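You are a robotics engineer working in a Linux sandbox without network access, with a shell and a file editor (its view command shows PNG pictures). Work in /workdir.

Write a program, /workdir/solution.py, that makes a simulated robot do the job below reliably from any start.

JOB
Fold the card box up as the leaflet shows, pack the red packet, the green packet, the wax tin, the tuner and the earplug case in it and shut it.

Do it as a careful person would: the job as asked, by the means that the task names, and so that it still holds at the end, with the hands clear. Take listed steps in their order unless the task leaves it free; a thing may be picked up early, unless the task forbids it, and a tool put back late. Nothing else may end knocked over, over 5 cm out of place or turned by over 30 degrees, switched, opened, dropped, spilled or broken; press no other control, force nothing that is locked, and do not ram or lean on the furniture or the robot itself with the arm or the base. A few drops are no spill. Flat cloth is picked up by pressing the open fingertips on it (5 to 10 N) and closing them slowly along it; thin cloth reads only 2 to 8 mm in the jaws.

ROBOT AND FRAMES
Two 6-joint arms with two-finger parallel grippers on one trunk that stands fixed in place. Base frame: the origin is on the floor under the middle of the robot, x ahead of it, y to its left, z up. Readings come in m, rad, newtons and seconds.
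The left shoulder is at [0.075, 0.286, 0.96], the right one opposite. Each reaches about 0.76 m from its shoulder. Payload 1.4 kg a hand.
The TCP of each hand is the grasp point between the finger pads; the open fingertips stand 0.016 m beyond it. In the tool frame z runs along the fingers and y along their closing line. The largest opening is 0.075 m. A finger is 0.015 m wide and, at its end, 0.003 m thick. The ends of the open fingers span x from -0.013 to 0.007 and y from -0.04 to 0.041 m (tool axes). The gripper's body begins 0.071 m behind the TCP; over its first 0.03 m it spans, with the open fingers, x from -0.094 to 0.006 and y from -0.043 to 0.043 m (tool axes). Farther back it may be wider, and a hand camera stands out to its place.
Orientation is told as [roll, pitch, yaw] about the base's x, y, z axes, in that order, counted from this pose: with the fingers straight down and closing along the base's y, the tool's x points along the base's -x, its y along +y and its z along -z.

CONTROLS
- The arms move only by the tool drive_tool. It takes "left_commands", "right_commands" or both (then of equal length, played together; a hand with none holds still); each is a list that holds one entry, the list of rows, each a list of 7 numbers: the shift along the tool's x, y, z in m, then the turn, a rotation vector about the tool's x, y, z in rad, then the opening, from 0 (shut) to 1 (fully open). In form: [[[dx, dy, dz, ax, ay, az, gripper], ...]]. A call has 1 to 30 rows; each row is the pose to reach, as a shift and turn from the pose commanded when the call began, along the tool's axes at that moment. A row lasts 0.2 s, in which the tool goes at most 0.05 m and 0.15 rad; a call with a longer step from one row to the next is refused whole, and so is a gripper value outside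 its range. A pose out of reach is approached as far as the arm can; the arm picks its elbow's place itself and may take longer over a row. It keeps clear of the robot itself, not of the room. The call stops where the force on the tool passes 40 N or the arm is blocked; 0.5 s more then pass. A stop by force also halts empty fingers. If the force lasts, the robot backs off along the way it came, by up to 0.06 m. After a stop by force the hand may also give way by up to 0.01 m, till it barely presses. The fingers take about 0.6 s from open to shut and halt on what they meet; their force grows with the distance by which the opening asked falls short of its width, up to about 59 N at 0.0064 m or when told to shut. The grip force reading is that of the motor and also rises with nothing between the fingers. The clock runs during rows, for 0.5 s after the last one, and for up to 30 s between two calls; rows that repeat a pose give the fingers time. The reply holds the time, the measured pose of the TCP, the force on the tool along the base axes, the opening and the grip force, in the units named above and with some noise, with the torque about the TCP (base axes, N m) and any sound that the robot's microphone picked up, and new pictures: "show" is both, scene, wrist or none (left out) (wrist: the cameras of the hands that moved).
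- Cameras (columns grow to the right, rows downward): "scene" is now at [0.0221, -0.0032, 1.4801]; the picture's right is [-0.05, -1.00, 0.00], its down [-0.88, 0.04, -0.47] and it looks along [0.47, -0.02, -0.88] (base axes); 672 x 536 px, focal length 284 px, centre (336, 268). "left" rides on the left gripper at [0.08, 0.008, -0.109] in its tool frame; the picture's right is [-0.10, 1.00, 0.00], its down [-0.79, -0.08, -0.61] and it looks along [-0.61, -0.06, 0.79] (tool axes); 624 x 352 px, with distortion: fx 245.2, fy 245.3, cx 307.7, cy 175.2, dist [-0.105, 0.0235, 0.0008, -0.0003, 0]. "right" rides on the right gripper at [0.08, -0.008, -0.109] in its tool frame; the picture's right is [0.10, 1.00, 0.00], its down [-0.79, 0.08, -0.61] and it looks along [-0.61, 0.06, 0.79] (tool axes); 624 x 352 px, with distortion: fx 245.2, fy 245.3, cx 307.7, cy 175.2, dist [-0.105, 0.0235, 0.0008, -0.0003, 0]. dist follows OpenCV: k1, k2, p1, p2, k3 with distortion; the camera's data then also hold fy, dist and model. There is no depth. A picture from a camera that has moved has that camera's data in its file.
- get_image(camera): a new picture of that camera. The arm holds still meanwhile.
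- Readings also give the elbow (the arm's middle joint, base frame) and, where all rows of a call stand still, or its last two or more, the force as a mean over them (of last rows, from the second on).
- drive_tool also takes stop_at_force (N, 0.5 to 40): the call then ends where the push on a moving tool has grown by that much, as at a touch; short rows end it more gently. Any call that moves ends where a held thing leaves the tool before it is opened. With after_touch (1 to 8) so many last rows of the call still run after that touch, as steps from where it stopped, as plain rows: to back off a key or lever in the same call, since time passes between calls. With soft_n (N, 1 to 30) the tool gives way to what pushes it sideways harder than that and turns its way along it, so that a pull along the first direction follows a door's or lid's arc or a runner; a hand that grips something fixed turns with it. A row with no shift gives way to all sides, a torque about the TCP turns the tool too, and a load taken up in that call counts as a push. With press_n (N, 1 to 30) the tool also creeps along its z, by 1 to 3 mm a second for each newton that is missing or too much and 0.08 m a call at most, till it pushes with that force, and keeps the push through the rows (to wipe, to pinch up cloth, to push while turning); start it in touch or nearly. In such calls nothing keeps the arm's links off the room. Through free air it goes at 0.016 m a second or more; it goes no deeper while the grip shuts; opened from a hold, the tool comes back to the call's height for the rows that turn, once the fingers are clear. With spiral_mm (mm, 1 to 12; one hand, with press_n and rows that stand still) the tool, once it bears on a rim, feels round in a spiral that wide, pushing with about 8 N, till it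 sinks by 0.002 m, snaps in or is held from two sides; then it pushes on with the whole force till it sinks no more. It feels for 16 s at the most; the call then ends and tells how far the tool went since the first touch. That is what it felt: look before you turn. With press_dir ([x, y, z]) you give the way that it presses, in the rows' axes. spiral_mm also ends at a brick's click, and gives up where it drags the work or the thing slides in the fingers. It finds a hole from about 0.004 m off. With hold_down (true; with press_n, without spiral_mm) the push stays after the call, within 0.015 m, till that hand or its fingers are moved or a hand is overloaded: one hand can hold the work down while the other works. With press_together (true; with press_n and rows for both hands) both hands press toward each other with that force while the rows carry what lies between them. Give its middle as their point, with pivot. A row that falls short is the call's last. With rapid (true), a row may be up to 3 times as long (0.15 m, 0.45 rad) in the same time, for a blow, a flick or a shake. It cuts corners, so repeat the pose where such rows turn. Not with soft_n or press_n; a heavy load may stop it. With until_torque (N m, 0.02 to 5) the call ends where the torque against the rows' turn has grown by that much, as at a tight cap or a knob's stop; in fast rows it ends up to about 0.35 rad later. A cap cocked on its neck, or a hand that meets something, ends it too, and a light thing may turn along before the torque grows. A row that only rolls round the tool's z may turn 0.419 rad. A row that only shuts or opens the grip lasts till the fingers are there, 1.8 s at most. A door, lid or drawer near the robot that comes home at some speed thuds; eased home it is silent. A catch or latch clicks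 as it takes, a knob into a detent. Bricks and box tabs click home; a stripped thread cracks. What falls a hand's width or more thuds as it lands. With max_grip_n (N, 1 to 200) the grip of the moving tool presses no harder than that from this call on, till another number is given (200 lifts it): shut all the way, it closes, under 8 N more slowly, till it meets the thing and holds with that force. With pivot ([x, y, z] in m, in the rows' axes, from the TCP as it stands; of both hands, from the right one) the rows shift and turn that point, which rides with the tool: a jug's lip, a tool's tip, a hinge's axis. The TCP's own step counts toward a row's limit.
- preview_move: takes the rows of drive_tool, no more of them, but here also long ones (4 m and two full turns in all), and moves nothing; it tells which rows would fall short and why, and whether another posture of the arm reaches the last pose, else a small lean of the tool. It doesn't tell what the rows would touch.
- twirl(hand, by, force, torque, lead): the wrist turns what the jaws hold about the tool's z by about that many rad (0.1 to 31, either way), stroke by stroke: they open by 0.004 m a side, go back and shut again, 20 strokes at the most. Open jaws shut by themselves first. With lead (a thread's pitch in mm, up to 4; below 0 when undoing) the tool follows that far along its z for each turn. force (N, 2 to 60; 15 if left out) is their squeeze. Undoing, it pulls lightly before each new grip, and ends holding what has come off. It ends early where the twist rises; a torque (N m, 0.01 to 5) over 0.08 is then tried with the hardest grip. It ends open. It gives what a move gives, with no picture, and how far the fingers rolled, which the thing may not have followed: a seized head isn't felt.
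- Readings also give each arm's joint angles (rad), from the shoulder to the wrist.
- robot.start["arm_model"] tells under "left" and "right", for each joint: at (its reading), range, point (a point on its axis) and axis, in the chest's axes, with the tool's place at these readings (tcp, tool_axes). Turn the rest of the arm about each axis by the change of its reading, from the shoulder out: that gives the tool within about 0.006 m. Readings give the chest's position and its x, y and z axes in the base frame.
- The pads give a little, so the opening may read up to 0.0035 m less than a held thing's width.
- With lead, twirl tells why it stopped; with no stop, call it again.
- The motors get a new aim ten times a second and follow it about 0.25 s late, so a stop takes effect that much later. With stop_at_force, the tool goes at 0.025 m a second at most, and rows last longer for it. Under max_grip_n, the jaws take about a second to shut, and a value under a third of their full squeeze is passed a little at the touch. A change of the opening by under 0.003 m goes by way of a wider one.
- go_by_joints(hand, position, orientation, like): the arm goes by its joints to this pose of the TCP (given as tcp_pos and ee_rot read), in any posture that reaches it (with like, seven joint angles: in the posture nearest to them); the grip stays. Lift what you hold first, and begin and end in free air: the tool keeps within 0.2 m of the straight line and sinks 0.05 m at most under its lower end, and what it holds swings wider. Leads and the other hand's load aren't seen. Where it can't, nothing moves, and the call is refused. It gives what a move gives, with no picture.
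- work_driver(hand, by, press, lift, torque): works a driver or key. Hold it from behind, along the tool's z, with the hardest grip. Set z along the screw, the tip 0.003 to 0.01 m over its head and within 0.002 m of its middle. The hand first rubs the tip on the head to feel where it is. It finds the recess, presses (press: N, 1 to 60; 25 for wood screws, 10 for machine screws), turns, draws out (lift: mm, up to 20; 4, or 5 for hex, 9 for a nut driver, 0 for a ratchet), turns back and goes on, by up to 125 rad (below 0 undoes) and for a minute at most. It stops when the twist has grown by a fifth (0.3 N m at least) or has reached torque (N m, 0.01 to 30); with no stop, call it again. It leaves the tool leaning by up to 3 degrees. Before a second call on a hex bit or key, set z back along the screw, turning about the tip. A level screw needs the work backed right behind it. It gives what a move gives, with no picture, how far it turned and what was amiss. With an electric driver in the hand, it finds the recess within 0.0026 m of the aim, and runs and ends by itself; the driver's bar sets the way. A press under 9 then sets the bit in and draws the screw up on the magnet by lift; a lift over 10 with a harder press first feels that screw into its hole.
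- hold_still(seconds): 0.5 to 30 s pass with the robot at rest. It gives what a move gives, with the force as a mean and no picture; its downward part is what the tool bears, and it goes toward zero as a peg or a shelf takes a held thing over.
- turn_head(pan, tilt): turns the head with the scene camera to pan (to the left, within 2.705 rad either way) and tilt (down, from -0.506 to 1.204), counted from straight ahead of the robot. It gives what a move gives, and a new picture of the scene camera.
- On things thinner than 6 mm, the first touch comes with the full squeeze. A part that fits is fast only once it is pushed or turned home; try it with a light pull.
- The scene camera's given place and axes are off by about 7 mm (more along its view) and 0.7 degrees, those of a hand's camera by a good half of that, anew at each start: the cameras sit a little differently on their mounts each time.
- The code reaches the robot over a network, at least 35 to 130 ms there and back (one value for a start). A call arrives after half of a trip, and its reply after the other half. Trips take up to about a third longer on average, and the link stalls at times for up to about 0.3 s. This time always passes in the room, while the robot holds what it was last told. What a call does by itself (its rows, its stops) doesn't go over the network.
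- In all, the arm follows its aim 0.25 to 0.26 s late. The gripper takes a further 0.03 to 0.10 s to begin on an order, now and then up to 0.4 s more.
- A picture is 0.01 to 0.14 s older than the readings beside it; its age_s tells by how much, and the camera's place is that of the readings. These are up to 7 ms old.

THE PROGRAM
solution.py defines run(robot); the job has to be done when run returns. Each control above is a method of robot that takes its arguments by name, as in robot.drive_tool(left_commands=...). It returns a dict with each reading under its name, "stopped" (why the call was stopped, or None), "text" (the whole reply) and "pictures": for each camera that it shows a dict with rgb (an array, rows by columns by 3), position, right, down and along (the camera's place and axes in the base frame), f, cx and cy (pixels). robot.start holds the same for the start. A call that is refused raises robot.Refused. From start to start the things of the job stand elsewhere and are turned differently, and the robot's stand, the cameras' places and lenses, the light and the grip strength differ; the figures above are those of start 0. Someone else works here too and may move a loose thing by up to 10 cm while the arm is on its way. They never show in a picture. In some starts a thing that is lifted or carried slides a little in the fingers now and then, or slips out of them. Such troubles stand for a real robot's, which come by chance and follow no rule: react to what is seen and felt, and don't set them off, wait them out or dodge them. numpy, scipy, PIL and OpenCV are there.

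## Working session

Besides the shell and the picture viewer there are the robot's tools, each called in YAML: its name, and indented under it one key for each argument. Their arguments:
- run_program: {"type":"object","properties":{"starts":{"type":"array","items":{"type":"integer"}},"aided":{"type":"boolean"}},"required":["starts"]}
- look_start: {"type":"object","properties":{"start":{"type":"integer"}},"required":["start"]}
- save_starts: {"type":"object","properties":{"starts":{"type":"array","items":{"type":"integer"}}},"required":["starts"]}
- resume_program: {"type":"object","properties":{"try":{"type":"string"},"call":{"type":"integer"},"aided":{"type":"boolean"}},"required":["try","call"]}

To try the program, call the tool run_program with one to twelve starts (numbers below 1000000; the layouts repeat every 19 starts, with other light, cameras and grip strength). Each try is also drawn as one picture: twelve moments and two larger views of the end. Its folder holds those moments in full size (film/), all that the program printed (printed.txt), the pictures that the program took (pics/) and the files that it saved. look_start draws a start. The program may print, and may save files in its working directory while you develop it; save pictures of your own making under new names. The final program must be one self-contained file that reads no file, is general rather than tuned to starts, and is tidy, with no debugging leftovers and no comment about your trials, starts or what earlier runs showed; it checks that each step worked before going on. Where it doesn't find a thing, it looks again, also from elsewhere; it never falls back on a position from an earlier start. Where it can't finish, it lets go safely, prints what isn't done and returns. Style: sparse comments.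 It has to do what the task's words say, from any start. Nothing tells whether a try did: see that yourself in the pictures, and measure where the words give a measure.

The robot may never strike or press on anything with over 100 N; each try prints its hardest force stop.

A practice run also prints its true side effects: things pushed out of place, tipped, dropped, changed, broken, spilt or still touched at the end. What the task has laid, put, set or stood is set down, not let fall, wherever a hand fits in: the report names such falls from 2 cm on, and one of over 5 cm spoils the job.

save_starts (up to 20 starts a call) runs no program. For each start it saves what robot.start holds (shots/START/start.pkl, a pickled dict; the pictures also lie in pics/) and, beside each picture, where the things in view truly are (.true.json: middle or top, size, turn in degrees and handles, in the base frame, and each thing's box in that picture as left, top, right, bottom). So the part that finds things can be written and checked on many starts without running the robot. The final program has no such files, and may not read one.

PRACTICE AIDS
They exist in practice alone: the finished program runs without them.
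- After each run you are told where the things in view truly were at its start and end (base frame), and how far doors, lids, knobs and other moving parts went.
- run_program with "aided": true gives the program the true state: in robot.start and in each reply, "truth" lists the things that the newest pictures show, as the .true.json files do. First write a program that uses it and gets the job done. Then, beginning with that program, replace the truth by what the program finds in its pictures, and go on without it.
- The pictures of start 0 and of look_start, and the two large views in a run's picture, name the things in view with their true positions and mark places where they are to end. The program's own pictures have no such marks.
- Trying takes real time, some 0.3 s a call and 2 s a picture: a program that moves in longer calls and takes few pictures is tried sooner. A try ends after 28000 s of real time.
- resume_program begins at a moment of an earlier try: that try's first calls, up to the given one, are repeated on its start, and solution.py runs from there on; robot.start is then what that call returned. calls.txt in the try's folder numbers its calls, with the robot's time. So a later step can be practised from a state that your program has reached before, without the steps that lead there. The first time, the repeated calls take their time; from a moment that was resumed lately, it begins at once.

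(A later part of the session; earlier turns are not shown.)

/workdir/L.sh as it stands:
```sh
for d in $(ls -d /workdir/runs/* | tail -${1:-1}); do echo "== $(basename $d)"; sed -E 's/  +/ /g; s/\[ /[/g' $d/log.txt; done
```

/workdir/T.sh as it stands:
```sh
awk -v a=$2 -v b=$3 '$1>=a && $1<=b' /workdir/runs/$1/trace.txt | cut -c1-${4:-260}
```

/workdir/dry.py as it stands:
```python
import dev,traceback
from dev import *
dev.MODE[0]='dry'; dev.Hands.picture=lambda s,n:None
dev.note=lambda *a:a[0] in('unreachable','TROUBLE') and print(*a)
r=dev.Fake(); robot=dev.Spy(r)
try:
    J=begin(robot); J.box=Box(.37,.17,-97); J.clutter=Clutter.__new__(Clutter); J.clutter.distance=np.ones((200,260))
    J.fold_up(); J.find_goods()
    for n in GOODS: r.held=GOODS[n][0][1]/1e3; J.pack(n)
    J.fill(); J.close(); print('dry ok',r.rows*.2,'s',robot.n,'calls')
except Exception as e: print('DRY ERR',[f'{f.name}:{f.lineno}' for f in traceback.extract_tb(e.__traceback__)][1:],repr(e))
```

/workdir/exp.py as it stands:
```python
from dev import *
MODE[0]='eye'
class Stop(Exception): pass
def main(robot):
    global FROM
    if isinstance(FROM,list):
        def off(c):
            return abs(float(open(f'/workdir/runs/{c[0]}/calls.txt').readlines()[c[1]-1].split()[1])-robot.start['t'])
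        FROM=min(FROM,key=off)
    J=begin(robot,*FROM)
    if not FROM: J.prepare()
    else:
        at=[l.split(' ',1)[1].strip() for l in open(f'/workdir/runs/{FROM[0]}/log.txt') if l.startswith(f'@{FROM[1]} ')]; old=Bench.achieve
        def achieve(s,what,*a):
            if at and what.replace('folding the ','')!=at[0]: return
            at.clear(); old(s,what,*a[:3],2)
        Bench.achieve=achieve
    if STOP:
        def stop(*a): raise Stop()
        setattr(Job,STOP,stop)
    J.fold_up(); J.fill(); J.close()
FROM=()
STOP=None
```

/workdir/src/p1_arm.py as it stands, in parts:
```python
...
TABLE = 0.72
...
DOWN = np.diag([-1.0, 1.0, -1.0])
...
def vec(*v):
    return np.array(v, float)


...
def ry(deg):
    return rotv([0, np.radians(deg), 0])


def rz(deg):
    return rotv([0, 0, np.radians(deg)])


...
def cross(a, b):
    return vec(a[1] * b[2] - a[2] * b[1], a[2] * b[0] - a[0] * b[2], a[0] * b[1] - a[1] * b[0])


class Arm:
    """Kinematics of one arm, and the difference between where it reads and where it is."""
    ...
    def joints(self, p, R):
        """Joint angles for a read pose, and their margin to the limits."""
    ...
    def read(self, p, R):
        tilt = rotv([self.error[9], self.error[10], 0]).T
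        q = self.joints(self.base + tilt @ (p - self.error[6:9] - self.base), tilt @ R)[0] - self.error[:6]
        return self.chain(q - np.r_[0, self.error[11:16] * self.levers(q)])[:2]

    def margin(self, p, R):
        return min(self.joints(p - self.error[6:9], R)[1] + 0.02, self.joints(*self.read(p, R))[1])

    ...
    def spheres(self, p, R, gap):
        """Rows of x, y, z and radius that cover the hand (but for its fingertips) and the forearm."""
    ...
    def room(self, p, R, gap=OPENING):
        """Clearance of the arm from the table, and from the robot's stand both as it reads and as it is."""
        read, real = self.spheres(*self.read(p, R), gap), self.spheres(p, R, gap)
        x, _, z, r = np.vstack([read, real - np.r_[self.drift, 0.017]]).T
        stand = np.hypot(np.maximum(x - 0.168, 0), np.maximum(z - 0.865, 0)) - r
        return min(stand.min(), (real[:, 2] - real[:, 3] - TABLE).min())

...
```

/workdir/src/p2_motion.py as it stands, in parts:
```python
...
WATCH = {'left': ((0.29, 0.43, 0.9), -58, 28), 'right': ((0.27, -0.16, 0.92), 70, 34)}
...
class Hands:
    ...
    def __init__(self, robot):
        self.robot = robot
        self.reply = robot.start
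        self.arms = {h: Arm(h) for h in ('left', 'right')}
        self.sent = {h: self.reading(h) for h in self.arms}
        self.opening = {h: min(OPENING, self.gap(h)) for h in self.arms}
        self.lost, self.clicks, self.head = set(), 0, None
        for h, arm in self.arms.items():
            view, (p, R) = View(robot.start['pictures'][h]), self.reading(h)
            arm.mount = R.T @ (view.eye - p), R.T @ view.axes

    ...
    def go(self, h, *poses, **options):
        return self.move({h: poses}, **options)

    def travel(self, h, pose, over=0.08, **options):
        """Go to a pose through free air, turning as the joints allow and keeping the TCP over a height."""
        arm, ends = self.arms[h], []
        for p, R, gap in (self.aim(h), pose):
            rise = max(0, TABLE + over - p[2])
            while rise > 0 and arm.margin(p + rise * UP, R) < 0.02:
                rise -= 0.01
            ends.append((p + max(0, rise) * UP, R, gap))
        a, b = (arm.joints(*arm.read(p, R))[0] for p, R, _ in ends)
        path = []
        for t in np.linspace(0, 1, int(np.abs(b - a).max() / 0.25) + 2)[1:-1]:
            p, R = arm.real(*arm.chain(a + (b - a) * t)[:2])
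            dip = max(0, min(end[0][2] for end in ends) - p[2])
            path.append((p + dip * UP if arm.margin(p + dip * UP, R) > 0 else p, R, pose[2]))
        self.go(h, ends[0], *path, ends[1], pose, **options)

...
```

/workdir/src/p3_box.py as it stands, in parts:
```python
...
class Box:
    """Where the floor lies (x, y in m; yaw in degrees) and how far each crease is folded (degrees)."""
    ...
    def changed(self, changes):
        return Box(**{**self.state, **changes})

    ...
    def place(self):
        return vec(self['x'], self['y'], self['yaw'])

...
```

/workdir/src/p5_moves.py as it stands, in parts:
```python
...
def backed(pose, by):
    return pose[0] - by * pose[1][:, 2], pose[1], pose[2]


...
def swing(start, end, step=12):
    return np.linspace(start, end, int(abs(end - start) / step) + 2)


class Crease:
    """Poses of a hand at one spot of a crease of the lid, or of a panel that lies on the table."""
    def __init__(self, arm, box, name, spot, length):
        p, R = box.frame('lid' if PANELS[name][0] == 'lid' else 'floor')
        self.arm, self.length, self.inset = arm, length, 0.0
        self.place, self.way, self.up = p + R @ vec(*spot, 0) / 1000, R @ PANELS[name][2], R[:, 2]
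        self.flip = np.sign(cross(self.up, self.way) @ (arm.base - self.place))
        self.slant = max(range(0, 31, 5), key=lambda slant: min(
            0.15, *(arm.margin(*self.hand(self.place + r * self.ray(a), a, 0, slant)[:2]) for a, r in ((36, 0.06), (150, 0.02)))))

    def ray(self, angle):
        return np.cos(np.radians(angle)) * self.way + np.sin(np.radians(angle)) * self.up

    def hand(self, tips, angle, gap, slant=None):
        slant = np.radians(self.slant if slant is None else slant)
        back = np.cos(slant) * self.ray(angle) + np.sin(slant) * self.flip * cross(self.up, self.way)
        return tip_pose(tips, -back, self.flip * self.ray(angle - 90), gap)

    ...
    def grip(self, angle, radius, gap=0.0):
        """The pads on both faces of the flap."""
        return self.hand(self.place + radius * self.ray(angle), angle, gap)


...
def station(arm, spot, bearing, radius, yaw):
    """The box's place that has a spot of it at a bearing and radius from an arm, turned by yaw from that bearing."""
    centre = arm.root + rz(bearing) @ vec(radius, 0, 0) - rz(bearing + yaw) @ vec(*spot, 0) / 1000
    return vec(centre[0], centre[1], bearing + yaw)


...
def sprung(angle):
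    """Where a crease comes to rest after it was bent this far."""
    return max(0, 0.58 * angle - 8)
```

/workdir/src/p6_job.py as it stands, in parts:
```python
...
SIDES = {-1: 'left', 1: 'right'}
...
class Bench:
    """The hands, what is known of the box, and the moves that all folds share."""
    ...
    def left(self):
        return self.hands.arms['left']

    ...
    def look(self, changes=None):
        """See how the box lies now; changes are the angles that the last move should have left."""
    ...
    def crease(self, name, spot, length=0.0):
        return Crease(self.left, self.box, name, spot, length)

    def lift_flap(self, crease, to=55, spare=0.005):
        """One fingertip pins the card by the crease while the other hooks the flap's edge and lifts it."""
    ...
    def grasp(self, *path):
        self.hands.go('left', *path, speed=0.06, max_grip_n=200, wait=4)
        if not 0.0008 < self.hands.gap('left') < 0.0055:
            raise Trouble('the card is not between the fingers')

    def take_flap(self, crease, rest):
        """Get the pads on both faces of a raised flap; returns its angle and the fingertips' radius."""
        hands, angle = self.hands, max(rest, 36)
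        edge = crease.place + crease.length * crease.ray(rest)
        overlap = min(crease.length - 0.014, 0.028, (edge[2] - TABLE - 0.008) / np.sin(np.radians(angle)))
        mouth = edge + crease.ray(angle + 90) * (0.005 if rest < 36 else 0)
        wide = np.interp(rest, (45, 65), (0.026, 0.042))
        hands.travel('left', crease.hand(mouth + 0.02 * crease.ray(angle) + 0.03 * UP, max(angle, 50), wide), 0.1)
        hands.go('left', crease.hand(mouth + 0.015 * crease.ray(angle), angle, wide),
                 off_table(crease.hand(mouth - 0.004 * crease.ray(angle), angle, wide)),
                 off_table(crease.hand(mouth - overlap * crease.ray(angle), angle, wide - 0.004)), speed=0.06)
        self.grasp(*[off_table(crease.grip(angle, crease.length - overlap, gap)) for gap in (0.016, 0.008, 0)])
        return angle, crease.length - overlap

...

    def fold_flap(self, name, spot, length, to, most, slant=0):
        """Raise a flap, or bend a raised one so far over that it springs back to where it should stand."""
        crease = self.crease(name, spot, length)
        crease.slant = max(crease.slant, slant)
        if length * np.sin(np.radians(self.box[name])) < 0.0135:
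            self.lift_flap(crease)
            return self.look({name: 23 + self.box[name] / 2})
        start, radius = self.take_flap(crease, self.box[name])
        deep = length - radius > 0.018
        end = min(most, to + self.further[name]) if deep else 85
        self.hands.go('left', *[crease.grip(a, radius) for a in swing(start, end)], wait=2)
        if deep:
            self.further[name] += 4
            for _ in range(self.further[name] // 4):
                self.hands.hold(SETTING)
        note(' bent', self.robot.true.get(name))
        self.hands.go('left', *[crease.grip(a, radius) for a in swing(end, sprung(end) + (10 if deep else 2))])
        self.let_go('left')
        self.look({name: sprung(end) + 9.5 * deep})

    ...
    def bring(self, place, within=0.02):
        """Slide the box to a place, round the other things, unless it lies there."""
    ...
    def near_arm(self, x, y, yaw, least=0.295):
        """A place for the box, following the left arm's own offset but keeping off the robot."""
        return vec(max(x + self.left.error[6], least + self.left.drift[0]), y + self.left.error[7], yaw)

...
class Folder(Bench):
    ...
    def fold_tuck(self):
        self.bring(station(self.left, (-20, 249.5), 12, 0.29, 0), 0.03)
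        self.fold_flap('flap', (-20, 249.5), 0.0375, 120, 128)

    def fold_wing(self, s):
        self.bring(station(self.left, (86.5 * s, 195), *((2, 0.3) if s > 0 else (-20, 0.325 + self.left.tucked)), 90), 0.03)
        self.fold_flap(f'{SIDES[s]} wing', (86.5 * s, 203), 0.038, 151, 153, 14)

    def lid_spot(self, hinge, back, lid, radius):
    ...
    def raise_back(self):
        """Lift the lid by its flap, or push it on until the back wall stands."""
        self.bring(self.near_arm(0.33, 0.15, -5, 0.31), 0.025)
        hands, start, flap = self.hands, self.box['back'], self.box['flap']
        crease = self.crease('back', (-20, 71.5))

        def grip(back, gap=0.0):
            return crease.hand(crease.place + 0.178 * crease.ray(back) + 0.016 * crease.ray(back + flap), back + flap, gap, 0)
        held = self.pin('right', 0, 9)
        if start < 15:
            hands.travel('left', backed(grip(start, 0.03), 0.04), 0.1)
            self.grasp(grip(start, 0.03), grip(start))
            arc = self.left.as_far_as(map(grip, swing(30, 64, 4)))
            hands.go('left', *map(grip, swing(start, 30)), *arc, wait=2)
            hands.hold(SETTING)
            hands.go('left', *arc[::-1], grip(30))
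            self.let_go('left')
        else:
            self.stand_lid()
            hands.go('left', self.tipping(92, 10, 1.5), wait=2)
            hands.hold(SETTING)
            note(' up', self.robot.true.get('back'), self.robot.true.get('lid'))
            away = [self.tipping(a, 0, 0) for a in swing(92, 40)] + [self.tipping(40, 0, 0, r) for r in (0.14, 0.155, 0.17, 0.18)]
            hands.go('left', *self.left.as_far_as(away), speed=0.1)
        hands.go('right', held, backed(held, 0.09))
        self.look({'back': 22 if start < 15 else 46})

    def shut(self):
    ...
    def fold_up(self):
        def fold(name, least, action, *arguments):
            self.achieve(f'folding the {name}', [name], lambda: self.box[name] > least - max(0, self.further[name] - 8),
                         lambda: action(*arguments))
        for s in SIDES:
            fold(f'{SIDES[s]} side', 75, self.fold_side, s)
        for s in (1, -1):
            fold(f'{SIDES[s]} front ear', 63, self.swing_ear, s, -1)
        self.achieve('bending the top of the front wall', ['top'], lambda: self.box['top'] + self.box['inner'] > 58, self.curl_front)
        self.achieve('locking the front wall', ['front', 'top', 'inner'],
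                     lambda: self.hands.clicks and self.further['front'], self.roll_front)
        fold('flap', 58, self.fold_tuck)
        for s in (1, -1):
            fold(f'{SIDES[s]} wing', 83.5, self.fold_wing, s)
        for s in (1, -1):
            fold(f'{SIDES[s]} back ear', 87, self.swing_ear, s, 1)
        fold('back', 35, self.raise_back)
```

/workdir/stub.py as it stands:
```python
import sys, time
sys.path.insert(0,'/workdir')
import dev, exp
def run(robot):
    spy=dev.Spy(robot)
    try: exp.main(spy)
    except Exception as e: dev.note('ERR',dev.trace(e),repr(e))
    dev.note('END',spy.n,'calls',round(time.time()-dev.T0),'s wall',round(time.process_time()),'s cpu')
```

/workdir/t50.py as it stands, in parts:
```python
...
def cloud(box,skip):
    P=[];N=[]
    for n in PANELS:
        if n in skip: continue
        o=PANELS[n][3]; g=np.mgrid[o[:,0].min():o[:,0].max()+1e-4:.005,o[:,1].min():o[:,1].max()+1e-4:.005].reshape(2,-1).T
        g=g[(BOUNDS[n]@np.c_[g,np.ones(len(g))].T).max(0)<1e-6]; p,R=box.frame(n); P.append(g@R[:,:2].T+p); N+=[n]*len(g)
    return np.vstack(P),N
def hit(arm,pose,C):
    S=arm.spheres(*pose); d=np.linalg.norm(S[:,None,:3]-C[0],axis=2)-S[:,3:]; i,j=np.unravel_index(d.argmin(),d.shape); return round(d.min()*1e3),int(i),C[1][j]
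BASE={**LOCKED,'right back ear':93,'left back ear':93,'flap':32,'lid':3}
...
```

```bash
cd /workdir && cat > t51.py <<'E'
from t50 import *
arm=Arm('left')
for back in (10,25,43):
  for s in (1,):
    name=f'{SIDES[s]} wing'; res=[]
    for yaw,rad,slant in itertools.product((-120,-110,-100,-90,-80,-70,-60),(.34,.38,.42,.46,.50),(-30,-15,0,10,20,30)):
        box=Box(*station(arm,(86.5*s,71.5+131*np.cos(np.radians(back))),-25,rad,yaw),back=back,**BASE); c=Crease(arm,box,name,(86.5*s,198),.038); c.slant=slant
        poses=[c.grip(a,.014) for a in np.linspace(30,151,9)]+[c.grip(30,.055,.03),c.grip(90,.055,.03)]
        m=min(arm.margin(*p[:2]) for p in poses)
        if m>0:
            C=cloud(box,[name]); q=np.array([arm.joints(*p[:2])[0] for p in poses[:-2]])
            res.append((round(m,2),yaw,rad,slant,round(min(arm.room(*p) for p in poses)*1e3),min(hit(arm,p,C) for p in poses),(box.place*[1e3,1e3,1]).round(),*np.degrees(q[[0,4,8],3:]).round()))
    print(back,name)
    for r in sorted(res,key=lambda r:-r[0])[:14]: print('  ',*r)
E
python t51.py
```

```text
10 right wing
   0.44 -90 0.34 10 -6 (3, 17, 'left back ear') [ 223.  319. -115.] [ 45. 152.  42.] [ 3. 89. -0.] [ 47.  27. -43.]
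   0.42 -90 0.38 10 30 (3, 17, 'left back ear') [ 259.  303. -115.] [ 46. 153.  36.] [ 7. 89. -0.] [ 48.  26. -38.]
   0.41 -90 0.42 10 35 (3, 17, 'left back ear') [ 295.  286. -115.] [ 48. 153.  32.] [12. 89. -0.] [ 50.  26. -33.]
   0.37 -100 0.34 10 -17 (3, 17, 'left back ear') [ 254.  342. -125.] [ 20. 154.  24.] [  4.  85. -11.] [ 67.  31. -58.]
   0.37 -80 0.38 20 21 (7, 17, 'left back ear') [ 233.  275. -105.] [ 50. 156.  44.] [-10.  96.  10.] [-13.  23.   1.]
   0.36 -100 0.38 20 17 (7, 17, 'left back ear') [ 290.  325. -125.] [-13. 156.  -1.] [-10.  83. -10.] [ 52.  23. -46.]
   0.35 -100 0.34 20 -19 (7, 17, 'left back ear') [ 254.  342. -125.] [-10. 157.   7.] [-13.  83. -11.] [ 52.  24. -52.]
   0.35 -100 0.42 20 21 (7, 17, 'left back ear') [ 326.  308. -125.] [-14. 154.  -7.] [ -5.  83. -10.] [ 54.  22. -40.]
   0.35 -90 0.5 20 21 (7, 17, 'left back ear') [ 368.  252. -115.] [ 21. 157.   5.] [ 4. 89. -0.] [22. 23. -6.]
   0.35 -80 0.34 20 -1 (7, 17, 'left back ear') [ 197.  292. -105.] [ 49. 155.  51.] [-14.  96.  10.] [-9. 22. -8.]
   0.34 -100 0.46 20 21 (7, 17, 'left back ear') [ 362.  291. -125.] [-13. 153. -12.] [ -0.  83. -10.] [ 57.  22. -35.]
   0.34 -90 0.34 20 -13 (7, 17, 'left back ear') [ 223.  319. -115.] [ 22. 157.  30.] [-14.  89.  -0.] [ 24.  22. -32.]
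   0.34 -90 0.38 20 21 (7, 17, 'left back ear') [ 259.  303. -115.] [ 19. 158.  22.] [-11.  89.  -0.] [ 21.  22. -23.]
   0.34 -90 0.42 20 21 (7, 17, 'left back ear') [ 295.  286. -115.] [ 18. 157.  15.] [-6. 89. -0.] [ 19.  22. -16.]
25 right wing
   0.34 -90 0.34 0 -11 (-4, 6, 'flap') [ 232.  315. -115.] [ 55. 151.  58.] [ 2. 89. -0.] [ 57.  28. -60.]
   0.33 -90 0.34 10 -19 (2, 17, 'left back ear') [ 232.  315. -115.] [ 40. 158.  52.] [-15.  89.  -0.] [ 43.  21. -54.]
   0.32 -100 0.34 10 -24 (2, 17, 'left back ear') [ 262.  336. -125.] [  8. 159.  27.] [-14.  81. -11.] [ 67.  25. -73.]
   0.32 -100 0.38 10 9 (2, 17, 'left back ear') [ 298.  319. -125.] [  2. 158.  18.] [-11.  81. -11.] [ 69.  23. -68.]
   0.32 -90 0.38 0 26 (-4, 6, 'flap') [ 269.  298. -115.] [ 56. 152.  53.] [ 5. 89. -0.] [ 58.  27. -55.]
   0.31 -90 0.38 10 18 (2, 17, 'left back ear') [ 269.  298. -115.] [ 37. 159.  44.] [-13.  89.  -0.] [ 39.  20. -46.]
   0.31 -90 0.42 10 34 (2, 17, 'left back ear') [ 305.  281. -115.] [ 35. 159.  37.] [-9. 89. -0.] [ 38.  20. -39.]
   0.31 -90 0.46 10 34 (2, 17, 'left back ear') [ 341.  264. -115.] [ 35. 159.  31.] [-5. 89. -0.] [ 38.  20. -32.]
   0.31 -90 0.5 10 34 (2, 17, 'left back ear') [ 377.  247. -115.] [ 37. 159.  26.] [-1. 89. -0.] [ 40.  20. -27.]
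   0.28 -100 0.42 10 34 (2, 17, 'left back ear') [ 334.  302. -125.] [ -0. 158.  11.] [ -8.  82. -10.] [ 72.  22. -62.]
   0.27 -90 0.42 0 51 (-4, 6, 'flap') [ 305.  281. -115.] [ 58. 153.  48.] [ 9. 89. -0.] [ 61.  27. -50.]
   0.24 -90 0.5 20 16 (9, 17, 'left back ear') [ 377.  247. -115.] [ -5. 162.   1.] [-20.  89.  -0.] [-4. 17. -1.]
   0.24 -90 0.5 30 -2 (-3, 17, 'floor') [ 377.  247. -115.] [-49. 160. -26.] [-41.  89.   0.] [-51.  19.  28.]
   0.24 -80 0.34 20 -10 (9, 17, 'left back ear') [ 207.  289. -105.] [ 55. 163.  69.] [-34. 101.  10.] [-30.  16.  -6.]
43 right wing
   0.32 -90 0.38 0 17 (-4, 6, 'flap') [ 289.  289. -115.] [ 46. 159.  63.] [-19.  89.  -0.] [ 49.  20. -65.]
   0.31 -90 0.42 0 49 (-4, 6, 'flap') [ 326.  272. -115.] [ 44. 160.  56.] [-18.  89.  -0.] [ 48.  20. -58.]
   0.3 -90 0.46 0 49 (-4, 6, 'flap') [ 362.  255. -115.] [ 44. 160.  49.] [-15.  89.  -0.] [ 47.  20. -52.]
   0.3 -90 0.5 0 49 (-4, 6, 'flap') [ 398.  238. -115.] [ 46. 160.  44.] [-11.  89.  -0.] [ 49.  20. -47.]
   0.29 -90 0.34 -15 -8 (-5, 5, 'flap') [ 253.  305. -115.] [ 60. 146.  70.] [ 6. 89. -0.] [ 62.  34. -72.]
   0.29 -90 0.34 0 -19 (-4, 6, 'flap') [ 253.  305. -115.] [ 49. 158.  71.] [-20.  89.  -0.] [ 53.  21. -73.]
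   0.26 -90 0.38 -15 29 (-5, 5, 'flap') [ 289.  289. -115.] [ 62. 147.  66.] [ 7. 89. -0.] [ 64.  33. -68.]
   0.22 -100 0.34 0 -24 (-4, 6, 'flap') [ 281.  323. -125.] [ 19. 160.  46.] [-18.  78. -11.] [ 75.  26. -92.]
   0.21 -100 0.42 10 27 (-1, 19, 'left wing') [ 353.  289. -125.] [-30. 162.   6.] [-37.  77.  -9.] [ 75.  14. -84.]
   0.2 -90 0.42 -15 65 (-5, 5, 'flap') [ 326.  272. -115.] [ 65. 147.  63.] [10. 89. -0.] [ 68.  32. -64.]
   0.19 -100 0.34 -15 -24 (-5, 5, 'flap') [ 281.  323. -125.] [ 42. 148.  55.] [  7.  83. -11.] [ 77.  38. -84.]
   0.19 -100 0.38 0 5 (-4, 6, 'flap') [ 317.  306. -125.] [ 12. 159.  36.] [-18.  79. -10.] [ 77.  24. -86.]
   0.19 -100 0.46 10 27 (2, 19, 'left wing') [ 389.  272. -125.] [-31. 160.   0.] [-33.  77.  -8.] [ 75.  13. -76.]
   0.19 -90 0.34 -30 19 (-9, 5, 'flap') [ 253.  305. -115.] [ 69. 134.  68.] [27. 90. -0.] [ 71.  46. -70.]
```

```bash
cd /workdir && grep -h -A2 "^ up" runs/101_*/log.txt | grep -v "^--\|@" | cut -c1-150; cat > t52.py <<'E'
from t50 import *
arm=Arm('left'); rt=Arm('right'); p,hd,ln=WATCH['right']; RS=rt.spheres(vec(*p),rz(hd)@ry(-ln)@DOWN,.075)
B={**BASE,'left wing':88,'right wing':88}
for back in (38,48):
    res=[]
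    for (x,y,yaw),slant,flip,u in itertools.product([(.33,.15,-5),(.33,.15,-15),(.33,.15,10),(.344,.188,-95),(.357,.229,-120),(.35,.2,-110),(.38,.2,-107),(.33,.17,-68),(.33,.17,-40)],(-15,0,5,10,20,30),(1,-1),(-20,)):
        box=Box(x,y,yaw,back=back,**B); c=Crease(arm,box,'flap',(u,249.5),.0375); c.slant=slant; c.flip=flip
        poses=[c.grip(a,.014) for a in np.linspace(30,124,9)]+[c.grip(30,.055,.03),c.grip(70,.055,.03)]
        m=min(arm.margin(*p[:2]) for p in poses)
        if m>-.15:
            C=cloud(box,['flap']); q=np.array([arm.joints(*p[:2])[0] for p in poses[:-2]])
            near=min((np.linalg.norm((S:=arm.spheres(*p))[:,None,:3]-RS[:,:3],axis=2)-S[:,3:]-RS[:,3]).min() for p in poses)
            res.append((round(m,2),(x,y,yaw),slant,flip,round(min(arm.room(*p) for p in poses)*1e3),min(hit(arm,p,C) for p in poses),round(near*1e3),*np.degrees(q[[0,4,8],3:]).round()))
    print(back)
    for r in sorted(res,key=lambda r:-r[0])[:22]: print('  ',*r)
E
python t52.py
```

```text
 up 90.2 8.5
  > x=338 y=123 yaw=-3 rs=89 back=44 !top-9 !inner+9
 up 89.6 8.4
  > y=125 yaw=-1 back=44 !top-9 !inner+9 !lw+6
 up 90.6 10.7
  > y=136 back=45 !top-9
 up 89.8 8.4
  > y=129 yaw=-1 back=44 !top-9 !inner+9
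 up 90.5 8.6
  > y=133 yaw=-1 rs=90 back=44 !top-9
 up 90.2 8.5
  > y=130 yaw=-3 back=44 !top-10 !lw+6
 up 90.6 9.6
  > y=124 yaw=-2 back=44 !top-10
 up 89.6 8.5
  > x=344 y=121 yaw=-1 back=44 !top-9 !inner+9
 up 90.4 8.6
  > y=128 yaw=-4 back=44 !top-8 !inner+8
38
   0.33 (0.33, 0.15, -5) 5 1 29 (41, 10, 'right wing') 245 [ 54.  71. -27.] [ 40. 118.   0.] [ 69. 158.  49.]
   0.31 (0.33, 0.15, 10) 30 1 -21 (26, 11, 'left wing') 206 [ 25.  62. -14.] [ 23. 125.  11.] [ 61. 160.  59.]
   0.29 (0.33, 0.15, -5) 10 1 18 (42, 7, 'lid') 239 [ 49.  69. -27.] [ 34. 118.  -2.] [ 59. 161.  43.]
   0.29 (0.33, 0.15, -15) 30 1 12 (26, 11, 'left wing') 248 [ 32.  57. -32.] [  2. 108. -24.] [-63. 159. -47.]
   0.28 (0.33, 0.15, 10) 20 1 -15 (40, 7, 'lid') 217 [ 34.  66. -15.] [ 33. 123.  14.] [ 72. 154.  64.]
   0.24 (0.33, 0.15, -15) 0 1 53 (32, 10, 'right wing') 250 [ 65.  74. -33.] [ 42. 118.  -8.] [ 59. 162.  34.]
   0.24 (0.33, 0.15, -15) 5 1 44 (41, 10, 'right wing') 245 [ 60.  71. -33.] [ 36. 117. -11.] [ 44. 164.  23.]
   0.24 (0.33, 0.15, -15) 20 1 22 (40, 7, 'lid') 247 [ 44.  63. -33.] [ 16. 113. -19.] [-21. 164. -23.]
   0.22 (0.33, 0.15, -5) 20 1 0 (40, 7, 'lid') 235 [ 39.  64. -26.] [ 21. 117.  -7.] [ 32. 165.  22.]
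   0.22 (0.33, 0.15, -15) 10 1 36 (42, 7, 'lid') 244 [ 55.  69. -33.] [ 29. 116. -13.] [ 25. 165.   9.]
   0.2 (0.33, 0.15, -5) 30 1 -14 (26, 11, 'left wing') 238 [ 27.  59. -25.] [  8. 115. -12.] [-13. 166. -10.]
   0.19 (0.33, 0.15, -5) 0 1 39 (32, 10, 'right wing') 253 [ 59.  73. -27.] [ 46. 118.   2.] [ 77. 156.  54.]
   0.14 (0.33, 0.17, -40) 20 1 53 (40, 7, 'lid') 281 [ 65.  63. -52.] [  8.  98. -44.] [-80. 138. -69.]
   0.12 (0.33, 0.15, 10) 10 1 1 (42, 7, 'lid') 235 [ 43.  69. -16.] [ 43. 120.  17.] [ 81. 149.  67.]
   0.06 (0.33, 0.15, 10) 5 1 12 (41, 10, 'right wing') 246 [ 48.  70. -17.] [ 48. 118.  18.] [ 84. 146.  68.]
   0.04 (0.33, 0.17, -40) 10 1 84 (42, 7, 'lid') 269 [ 75.  70. -51.] [ 20. 107. -40.] [-62. 149. -61.]
   -0.01 (0.33, 0.15, 10) 0 1 25 (32, 10, 'right wing') 257 [ 52.  72. -17.] [ 52. 117.  19.] [ 88. 143.  69.]
   -0.03 (0.33, 0.15, -15) -15 1 67 (6, 10, 'right wing') 271 [ 81.  81. -32.] [ 62. 119.  -0.] [ 89. 154.  54.]
   -0.07 (0.33, 0.17, -40) 5 1 95 (41, 10, 'right wing') 268 [ 80.  74. -50.] [ 26. 110. -37.] [-51. 154. -56.]
   -0.12 (0.33, 0.15, -5) -15 1 63 (6, 10, 'right wing') 280 [ 74.  79. -26.] [ 64. 117.   8.] [ 95. 147.  63.]
   -0.12 (0.33, 0.17, -40) 30 1 28 (26, 11, 'left wing') 302 [ 54.  55. -52.] [ -3.  89. -48.] [-95. 125. -73.]
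48
   0.13 (0.33, 0.15, -5) 20 1 0 (19, 19, 'top') 201 [ 38.  75. -17.] [ 30. 130.   3.] [ 80. 169.  67.]
   0.13 (0.33, 0.17, -40) 5 1 65 (41, 10, 'right wing') 240 [ 68.  80. -44.] [ 21. 121. -33.] [-80. 163. -73.]
   0.11 (0.33, 0.15, -15) 10 1 29 (25, 19, 'top') 212 [ 51.  78. -25.] [ 34. 128.  -4.] [ 76. 171.  56.]
   0.09 (0.33, 0.17, -40) 0 1 80 (32, 10, 'right wing') 238 [ 73.  83. -43.] [ 29. 124. -29.] [-68. 168. -67.]
   0.05 (0.33, 0.15, -5) 30 1 -12 (26, 11, 'left wing') 205 [ 27.  71. -17.] [ 16. 131.  -4.] [ 41. 175.  33.]
   0.04 (0.33, 0.15, -15) 20 1 15 (40, 7, 'lid') 220 [ 40.  73. -25.] [ 20. 127. -12.] [ -4. 175. -11.]
   0.04 (0.33, 0.15, -15) 30 1 6 (26, 11, 'left wing') 217 [ 29.  68. -25.] [  5. 124. -19.] [-86. 169. -64.]
   -0.01 (0.33, 0.15, -15) 5 1 37 (24, 19, 'top') 217 [ 56.  80. -24.] [ 42. 128.  -1.] [ 88. 168.  66.]
   -0.02 (0.33, 0.15, 10) 30 1 -14 (11, 19, 'left side') 180 [29. 79. -2.] [ 37. 137.  25.] [ 89. 159.  81.]
   -0.02 (0.33, 0.17, -40) 10 1 49 (42, 7, 'lid') 243 [ 63.  77. -45.] [ 15. 118. -36.] [-89. 158. -77.]
   -0.1 (0.33, 0.15, -5) 10 1 16 (20, 19, 'top') 212 [ 48.  78. -17.] [ 43. 129.   9.] [ 94. 162.  75.]
   -0.13 (0.33, 0.15, 10) 20 1 -11 (19, 19, 'top') 193 [37. 79. -3.] [ 47. 132.  28.] [ 95. 153.  82.]
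   -0.15 (0.33, 0.15, -15) 0 1 45 (25, 19, 'right side') 224 [ 62.  82. -24.] [ 49. 128.   2.] [ 96. 164.  72.]
```

```bash
cd /workdir && python - <<'E'
def sub(f,*pairs):
    s=open(f).read()
    for a,b in pairs:
        assert s.count(a)==1,(a,s.count(a)); s=s.replace(a,b)
    open(f,'w').write(s)
sub('src/p2_motion.py',
("self.lost, self.clicks, self.head = set(), 0, None","self.lost, self.clicks, self.head, self.headroom = set(), 0, None, 0.0"),
("""        arm, ends = self.arms[h], []
""","""        arm, ends = self.arms[h], []
        over = max(over, self.headroom) if h == 'left' else over
"""))
sub('src/p5_moves.py',
("""        self.flip = np.sign(cross(self.up, self.way) @ (arm.base - self.place))
""","""        self.flip = np.sign(cross(self.up, self.way) @ (arm.base - self.place))
        self.aloft = self.place[2] > TABLE + 0.04
"""))
sub('src/p6_job.py',
("hands, angle = self.hands, max(rest, 36)","hands, angle = self.hands, max(rest, 30 if crease.aloft else 36)"),
("wide = np.interp(rest, (45, 65), (0.026, 0.042))","wide = 0.05 if crease.aloft else np.interp(rest, (45, 65), (0.026, 0.042))"),
("""    def fold_flap(self, name, spot, length, to, most, slant=0):
""","""    def fold_flap(self, name, spot, length, to, most, lower=0):
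"""),
("""        crease.slant = max(crease.slant, slant)
        if length * np.sin(np.radians(self.box[name])) < 0.0135:
""","""        bent = Crease(self.left, self.box.changed({'back': self.box['back'] - lower}), name, spot, length)
        if crease.aloft:
            crease.slant = bent.slant = 8 * (name == 'flap')
        elif length * np.sin(np.radians(self.box[name])) < 0.0135:
"""),
("*[crease.grip(a, radius) for a in swing(start, end)], wait=2)","*[bent.grip(a, radius) for a in swing(start, end)], wait=2)"),
("""        self.hands.go('left', *[crease.grip(a, radius) for a in swing(end, sprung(end) + (10 if deep else 2))])
""","""        rest = sprung(end) + (10 if deep else 2)
        self.hands.go('left', *[bent.grip(a, radius) for a in swing(end, rest)], crease.grip(rest, radius))
"""),
("""        self.bring(station(self.left, (-20, 249.5), 12, 0.29, 0), 0.03)
        self.fold_flap('flap', (-20, 249.5), 0.0375, 120, 128)
""","""        self.bring(self.near_arm(0.33, 0.13, -5, 0.31), 0.02)
        self.fold_flap('flap', (-20, 249.5), 0.0375, 120, 128, max(0, self.box['back'] - 30))
"""),
("""        self.bring(station(self.left, (86.5 * s, 195), *((2, 0.3) if s > 0 else (-20, 0.325 + self.left.tucked)), 90), 0.03)
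        self.fold_flap(f'{SIDES[s]} wing', (86.5 * s, 203), 0.038, 151, 153, 14)
""","""        self.bring(station(self.left, (86.5 * s, 155), -28 if s > 0 else -4, 0.45, -90), 0.015)
        self.fold_flap(f'{SIDES[s]} wing', (86.5 * s, 187), 0.038, 151, 153, 4)
"""),
('''        """Lift the lid by its flap, or push it on until the back wall stands."""
''','''        """Prise up the lid's end, lift the lid by it, or push it on until the back wall stands."""
        if self.box['back'] < 15 and self.box['flap'] < 21:
            self.bring(station(self.left, (-20, 249.5), 12, 0.29, 0), 0.03)
            self.lift_flap(self.crease('flap', (-20, 249.5), 0.0375))
            return self.look({'flap': 23 + self.box['flap'] / 2})
'''),
("""        hands, start, flap = self.hands, self.box['back'], self.box['flap']
""","""        hands, start = self.hands, self.box['back']
"""),
("""        def grip(back, gap=0.0):
            return crease.hand(crease.place + 0.178 * crease.ray(back) + 0.016 * crease.ray(back + flap), back + flap, gap, 0)
""","""        def grip(back):
            return crease.hand(crease.place + 0.178 * crease.ray(back) + radius * crease.ray(back + flap), back + flap, 0, end.slant)
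"""),
("""            hands.travel('left', backed(grip(start, 0.03), 0.04), 0.1)
            self.grasp(grip(start, 0.03), grip(start))
""","""            end = self.crease('flap', (-20, 249.5), 0.0375)
            flap, radius = self.take_flap(end, self.box['flap'])
"""),
("""        self.look({'back': 22 if start < 15 else 46})
""","""        hands.headroom = 0.21
        self.look({'back': 22 if start < 15 else 46})
"""),
("""        fold('flap', 58, self.fold_tuck)
        for s in (1, -1):
            fold(f'{SIDES[s]} wing', 83.5, self.fold_wing, s)
""",""),
("""        fold('back', 35, self.raise_back)
""","""        fold('back', 35, self.raise_back)
        for s in (1, -1):
            fold(f'{SIDES[s]} wing', 83.5, self.fold_wing, s)
        fold('flap', 58, self.fold_tuck)
"""))
sub('exp.py',("; old=Bench.achieve","; old=Bench.achieve\n        if FROM[0]<'102' and at==['flap']: at=['right back ear']"),("*a[:3],2)","*a[:3],5)"))
E
python dry.py; for d in runs/101_*; do echo $d $(grep -m1 "^@.* flap" $d/log.txt); done
```

```text
dry ok 624.8000000000001 s 332 calls
runs/101_start204 @280 flap
runs/101_start209 @274 flap
runs/101_start21 @473 flap
runs/101_start210 @268 flap
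runs/101_start211 @317 flap
runs/101_start212 @259 flap
runs/101_start213 @283 flap
runs/101_start215 @285 flap
runs/101_start217 @280 flap
```

```bash
cd /workdir && cp stub.py solution.py && python - <<'E'
import re
s=open('exp.py').read()
s=re.sub(r"FROM=\(\)\nSTOP=None","FROM=[('101_start204',280),('101_start209',274),('101_start210',268),('101_start211',317),('101_start212',259),('101_start213',283),('101_start215',285),('101_start217',280)]\nSTOP='fill'",s)
open('exp.py','w').write(s)
E
tail -3 exp.py
```

```text
    J.fold_up(); J.fill(); J.close()
FROM=[('101_start204',280),('101_start209',274),('101_start210',268),('101_start211',317),('101_start212',259),('101_start213',283),('101_start215',285),('101_start217',280)]
STOP='fill'
```

resume_program:
  try: "101_start212"
  call: 259
  aided: true

```text
start 212: the program ran to its end; ended at 1141 s after 172 calls; force stops 0; side effects: none; picture: runs/103_start212/film.png
truly, at the start (base frame, m): card box middle [0.402, 0.137, 0.721], turned -92.0 degrees; red packet middle [0.425, -0.271, 0.734], turned 124.0 degrees; card box inside top [0.404, 0.137, 0.723], turned -92.0 degrees; green packet middle [0.376, -0.197, 0.734], turned 124.0 degrees; wax tin middle [0.485, -0.234, 0.734], turned 124.0 degrees; tuner middle [0.434, -0.159, 0.734], turned 124.0 degrees; earplug case middle [0.516, -0.158, 0.734], turned 124.0 degrees; card box right front ear middle [0.303, 0.025, 0.721], turned to -0.0 degrees (shut 90.0, open 0.0); card box front wall middle [0.308, 0.139, 0.721], turned to -0.0 degrees (shut 90.0, open 0.0); card box wall top middle [0.282, 0.14, 0.721], turned to -0.0 degrees (shut 90.0, open 0.0); card box inner wall middle [0.257, 0.14, 0.721], turned to 0.0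 degrees (shut 90.0, open 0.0); card box right side middle [0.399, 0.022, 0.721], turned to 0.0 degrees (shut 90.0, open 0.0); goods tray middle [0.459, -0.196, 0.726], turned 124.0 degrees; card box left front ear middle [0.309, 0.253, 0.721], turned to -0.0 degrees (shut 90.0, open 0.0); card box right back ear middle [0.493, 0.02, 0.721], turned to 0.0 degrees (shut 90.0, open 0.0); card box back wall middle [0.497, 0.134, 0.721], turned to -0.0 degrees (shut 90.0, open 0.0)
truly, at the end (base frame, m): card box middle [0.33, 0.13, 0.721], turned -6.0 degrees; red packet middle [0.425, -0.271, 0.734], turned 124.0 degrees; card box inside top [0.33, 0.132, 0.723], turned -6.0 degrees; green packet middle [0.376, -0.197, 0.734], turned 124.0 degrees; wax tin middle [0.485, -0.234, 0.734], turned 124.0 degrees; tuner middle [0.434, -0.159, 0.734], turned 124.0 degrees; earplug case middle [0.516, -0.158, 0.734], turned 124.0 degrees; card box lid flap middle [0.352, 0.33, 0.852], turned to 71.9 degrees (shut 90.0, open 0.0); card box left lid wing middle [0.26, 0.287, 0.808], turned to 89.1 degrees (shut 90.0, open 0.0); card box lid middle [0.348, 0.286, 0.793], turned to -0.3 degrees (shut 90.0, open 0.0); card box right lid wing middle [0.433, 0.268, 0.808], turned to 89.2 degrees (shut 90.0, open 0.0); card box back wall middle [0.34, 0.218, 0.736], turned to 40.0 degrees (shut 90.0, open 0.0); card box left back ear middle [0.272, 0.203, 0.744], turned to 94.9 degrees (shut 90.0, open 0.0); goods tray middle [0.459, -0.196, 0.726], turned 124.0 degrees; card box wall top middle [0.323, 0.062, 0.766], turned to 91.5 degrees (shut 90.0, open 0.0); card box front wall middle [0.322, 0.058, 0.744], turned to 89.4 degrees (shut 90.0, open 0.0)
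truly, parts that move: card box right front ear turns from 90 (shut) to 0 (open) degrees: -0 at the start, -6 to 121.2 on the way, 89.6 at the end; card box front wall turns from 90 (shut) to 0 (open) degrees: -0 at the start, -0.2 to 93.9 on the way, 89.4 at the end; card box wall top turns from 90 (shut) to 0 (open) degrees: -0 at the start, -0 to 116.3 on the way, 91.5 at the end; card box inner wall turns from 90 (shut) to 0 (open) degrees: 0 at the start, 0 to 108.8 on the way, 87.6 at the end; card box right side turns from 90 (shut) to 0 (open) degrees: 0 at the start, 0 to 138.7 on the way, 89.9 at the end; card box left front ear turns from 90 (shut) to 0 (open) degrees: -0 at the start, -5.6 to 124.9 on the way, 89.6 at the end; card box right back ear turns from 90 (shut) to 0 (open) degrees: 0 at the start, -6.2 to 146.9 on the way, 87.1 at the end; card box back wall turns from 90 (shut) to 0 (open) degrees: -0 at the start, -1.4 to 90.6 on the way, 40 at the end
```

```bash
cd /workdir && sh L.sh 1 | cut -c1-200
```

```text
== 103_start212
@259 right back ear
 > x=319 y=170 yaw=-67 !top-9 !inner+9
 swung 146.9
 > y=163 rbe=88 !top-9 !inner+9 ?rbe91
@277 left back ear
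 swung 159.8
 > lbe=96 !top-9 !inner+9
@287 back
 > x=419 y=120 yaw=11 !top-9
 lift 55.0 33
 > flap=22 !top-9
@311 back
 lift 55.0 30
 > flap=37 !top-9
@328 back
 > x=340 y=151 yaw=-4 !top-9
 > rs=89 back=24 !top-9
@351 back
 up 90.6 10.5
 > y=138 back=44 !top-10
@364 right wing
 > x=361 y=243 yaw=-117 !top-10 !inner+9
 bent 149.2
 > rw=89 !top-10 !inner+9 ?rw97
@388 left wing
 > x=351 y=199 yaw=-94 !top-10 !inner+9
 bent 149.0
 > lw=89 flap=33 !top-10
@411 flap
 > x=329 y=130 yaw=-6 !y+6 !top-10 !flap+8
 bent 121.0
 > back=40 flap=72 !y+3 !top-10
ERR [] Stop()
END 431 calls 1243 s wall 11 s cpu
```

```bash
cd /workdir && sh T.sh 103_start212 335 431 170 | grep -v "watch:"
```

```text
337 pin:234 r(11,-2,27) e(1,-2,3) F(-3,-3,4) g15.1/0 
338 pin:235 r(17,-0,9) e(23,36,54) F(-5,-4,13) g0.3/42 
339 take_flap:151 l(-21,294,71) e(-1,1,2) F(-1,-3,1) g26.2/0 
340 take_flap:152 l(-20,262,14) e(-0,2,1) F(1,3,0) g21.9/0 
341 grasp:140 l(-20,260,13) e(0,0,2) F(1,2,1) g2.0/55 flap=41
342 raise_back:430 l(-21,148,173) e(-1,2,-2) F(-1,1,-2) g2.0/55 rs=89 back=53 lid=12
344 raise_back:432 l(-19,231,105) e(1,1,1) F(-2,-2,-0) g2.0/55 back=29 lid=2
345 let_go:160 l(-32,242,137) e(-2,-0,-3) F(-0,-1,-2) g25.1/0 back=25 flap=37
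346 raise_back:441 r(11,-58,69) e(1,2,-3) F(3,3,-1) g0.3/43 
352 pin:234 r(12,1,30) e(2,1,5) F(-4,-3,2) g16.7/0 
353 pin:235 r(14,-1,9) e(20,35,53) F(-4,-4,15) g0.0/13 
354 stand_lid:409 l(-10,279,64) e(-0,2,3) F(2,3,-0) g0.2/42 
355 stand_lid:410 l(-9,73,159) e(2,5,-3) F(1,4,-0) g0.2/42 y=143 back=84 lid=9
356 raise_back:436 l(-9,49,158) e(3,4,-2) F(1,3,-0) g0.2/42 rbe=90 back=91 lid=11
358 raise_back:440 l(-9,244,146) e(1,-1,1) F(-2,-3,0) g0.2/43 yaw=-1 rbe=88 back=45 z=2
359 raise_back:441 r(10,-57,71) e(0,3,-1) F(3,4,-3) g0.0/13 lid=0 z=-0
365 slide_box:202 l(92,-1,163) e(1,-1,3) F(4,-1,1) g30.3/0 
366 slide_box:202 l(91,-1,63) e(-0,-1,2) F(0,0,0) g30.3/0 
367 grasp:140 l(92,-1,23) e(0,-1,2) F(-1,0,-0) g2.2/56 
368 slide_box:204 l(-21,22,23) e(3,-1,2) F(6,-2,1) g2.2/55 x=362 y=243 yaw=-117
369 let_go:160 l(91,-4,58) e(-1,-1,-3) F(0,1,-1) g25.1/0 
374 take_flap:151 l(141,148,124) e(2,2,3) F(1,0,1) g50.2/0 
375 take_flap:152 l(103,161,73) e(2,0,-2) F(2,1,-0) g45.6/0 
376 grasp:140 l(97,148,85) e(0,0,0) F(0,-1,1) g7.7/2 y=255 yaw=-121 back=42 rw=10 z=4 stopped in row 3 (left hand): the held thing left the tool; the commanded pose is no
377 grasp:140 l(97,147,87) e(-2,-3,1) F(-0,-1,-0) g2.3/35 x=371 rw=25
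378 fold_flap:174 l(74,160,83) e(-0,3,3) F(0,-0,0) g2.3/35 y=240 yaw=-118 rw=149 z=0
380 fold_flap:181 l(87,148,90) e(-0,2,-1) F(-0,3,-1) g2.3/35 rw=90 flap=35
381 let_go:160 l(87,122,122) e(0,4,2) F(-1,4,-1) g25.4/0 
389 slide_box:202 l(-91,0,66) e(1,0,5) F(1,1,2) g29.8/0 
390 grasp:140 l(-92,0,24) e(-1,0,2) F(1,0,1) g2.0/55 
391 slide_box:204 l(-40,-30,23) e(-3,4,2) F(-1,3,1) g2.0/55 x=351 y=199 yaw=-94
392 let_go:160 l(-90,-8,59) e(-0,-2,-2) F(-1,4,-1) g25.0/0 
397 take_flap:151 l(-142,145,124) e(-3,-1,3) F(-0,-1,2) g49.8/0 
398 take_flap:152 l(-103,159,72) e(-1,-2,-3) F(-1,2,-1) g46.2/0 
399 grasp:140 l(-97,148,86) e(0,0,0) F(-0,0,-1) g8.1/1 y=188 yaw=-91 lw=11 z=4 stopped in row 3 (left hand): the held thing left the tool; the commanded pose is now the m
400 grasp:140 l(-97,148,88) e(2,-2,1) F(-1,1,0) g2.3/36 lw=25
401 fold_flap:174 l(-73,159,82) e(1,3,2) F(-3,-3,1) g2.3/36 x=360 y=196 back=39 lw=149 z=0
403 fold_flap:181 l(-87,148,91) e(-1,2,-0) F(2,5,-1) g2.3/36 yaw=-95 back=42 lw=90
404 let_go:160 l(-88,122,120) e(-1,3,-0) F(1,4,-2) g25.1/0 
412 slide_box:202 l(91,3,64) e(-0,3,3) F(0,0,1) g30.3/0 
413 grasp:140 l(92,1,23) e(0,1,1) F(-1,1,2) g1.9/55 
414 slide_box:204 l(70,70,23) e(3,1,1) F(1,2,0) g1.9/55 x=329 y=131 yaw=-6
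415 let_go:160 l(88,1,58) e(-3,-2,-3) F(1,1,-2) g24.9/0 
421 take_flap:151 l(-21,206,210) e(-1,1,-1) F(-1,0,-0) g50.1/0 
422 take_flap:152 l(-21,203,140) e(-1,1,2) F(0,0,1) g45.5/0 
423 grasp:140 l(-21,202,139) e(-1,0,1) F(-0,1,0) g1.9/55 flap=44
424 fold_flap:174 l(-21,213,97) e(-1,-0,0) F(-1,1,1) g2.0/55 y=138 back=39 flap=121 z=14 tilt=11
426 fold_flap:181 l(-19,195,135) e(1,1,-2) F(-2,2,0) g2.0/55 y=130 flap=75 z=0 tilt=0
427 let_go:160 l(-26,177,170) e(-0,-1,-3) F(0,1,-3) g25.2/0 flap=72
```

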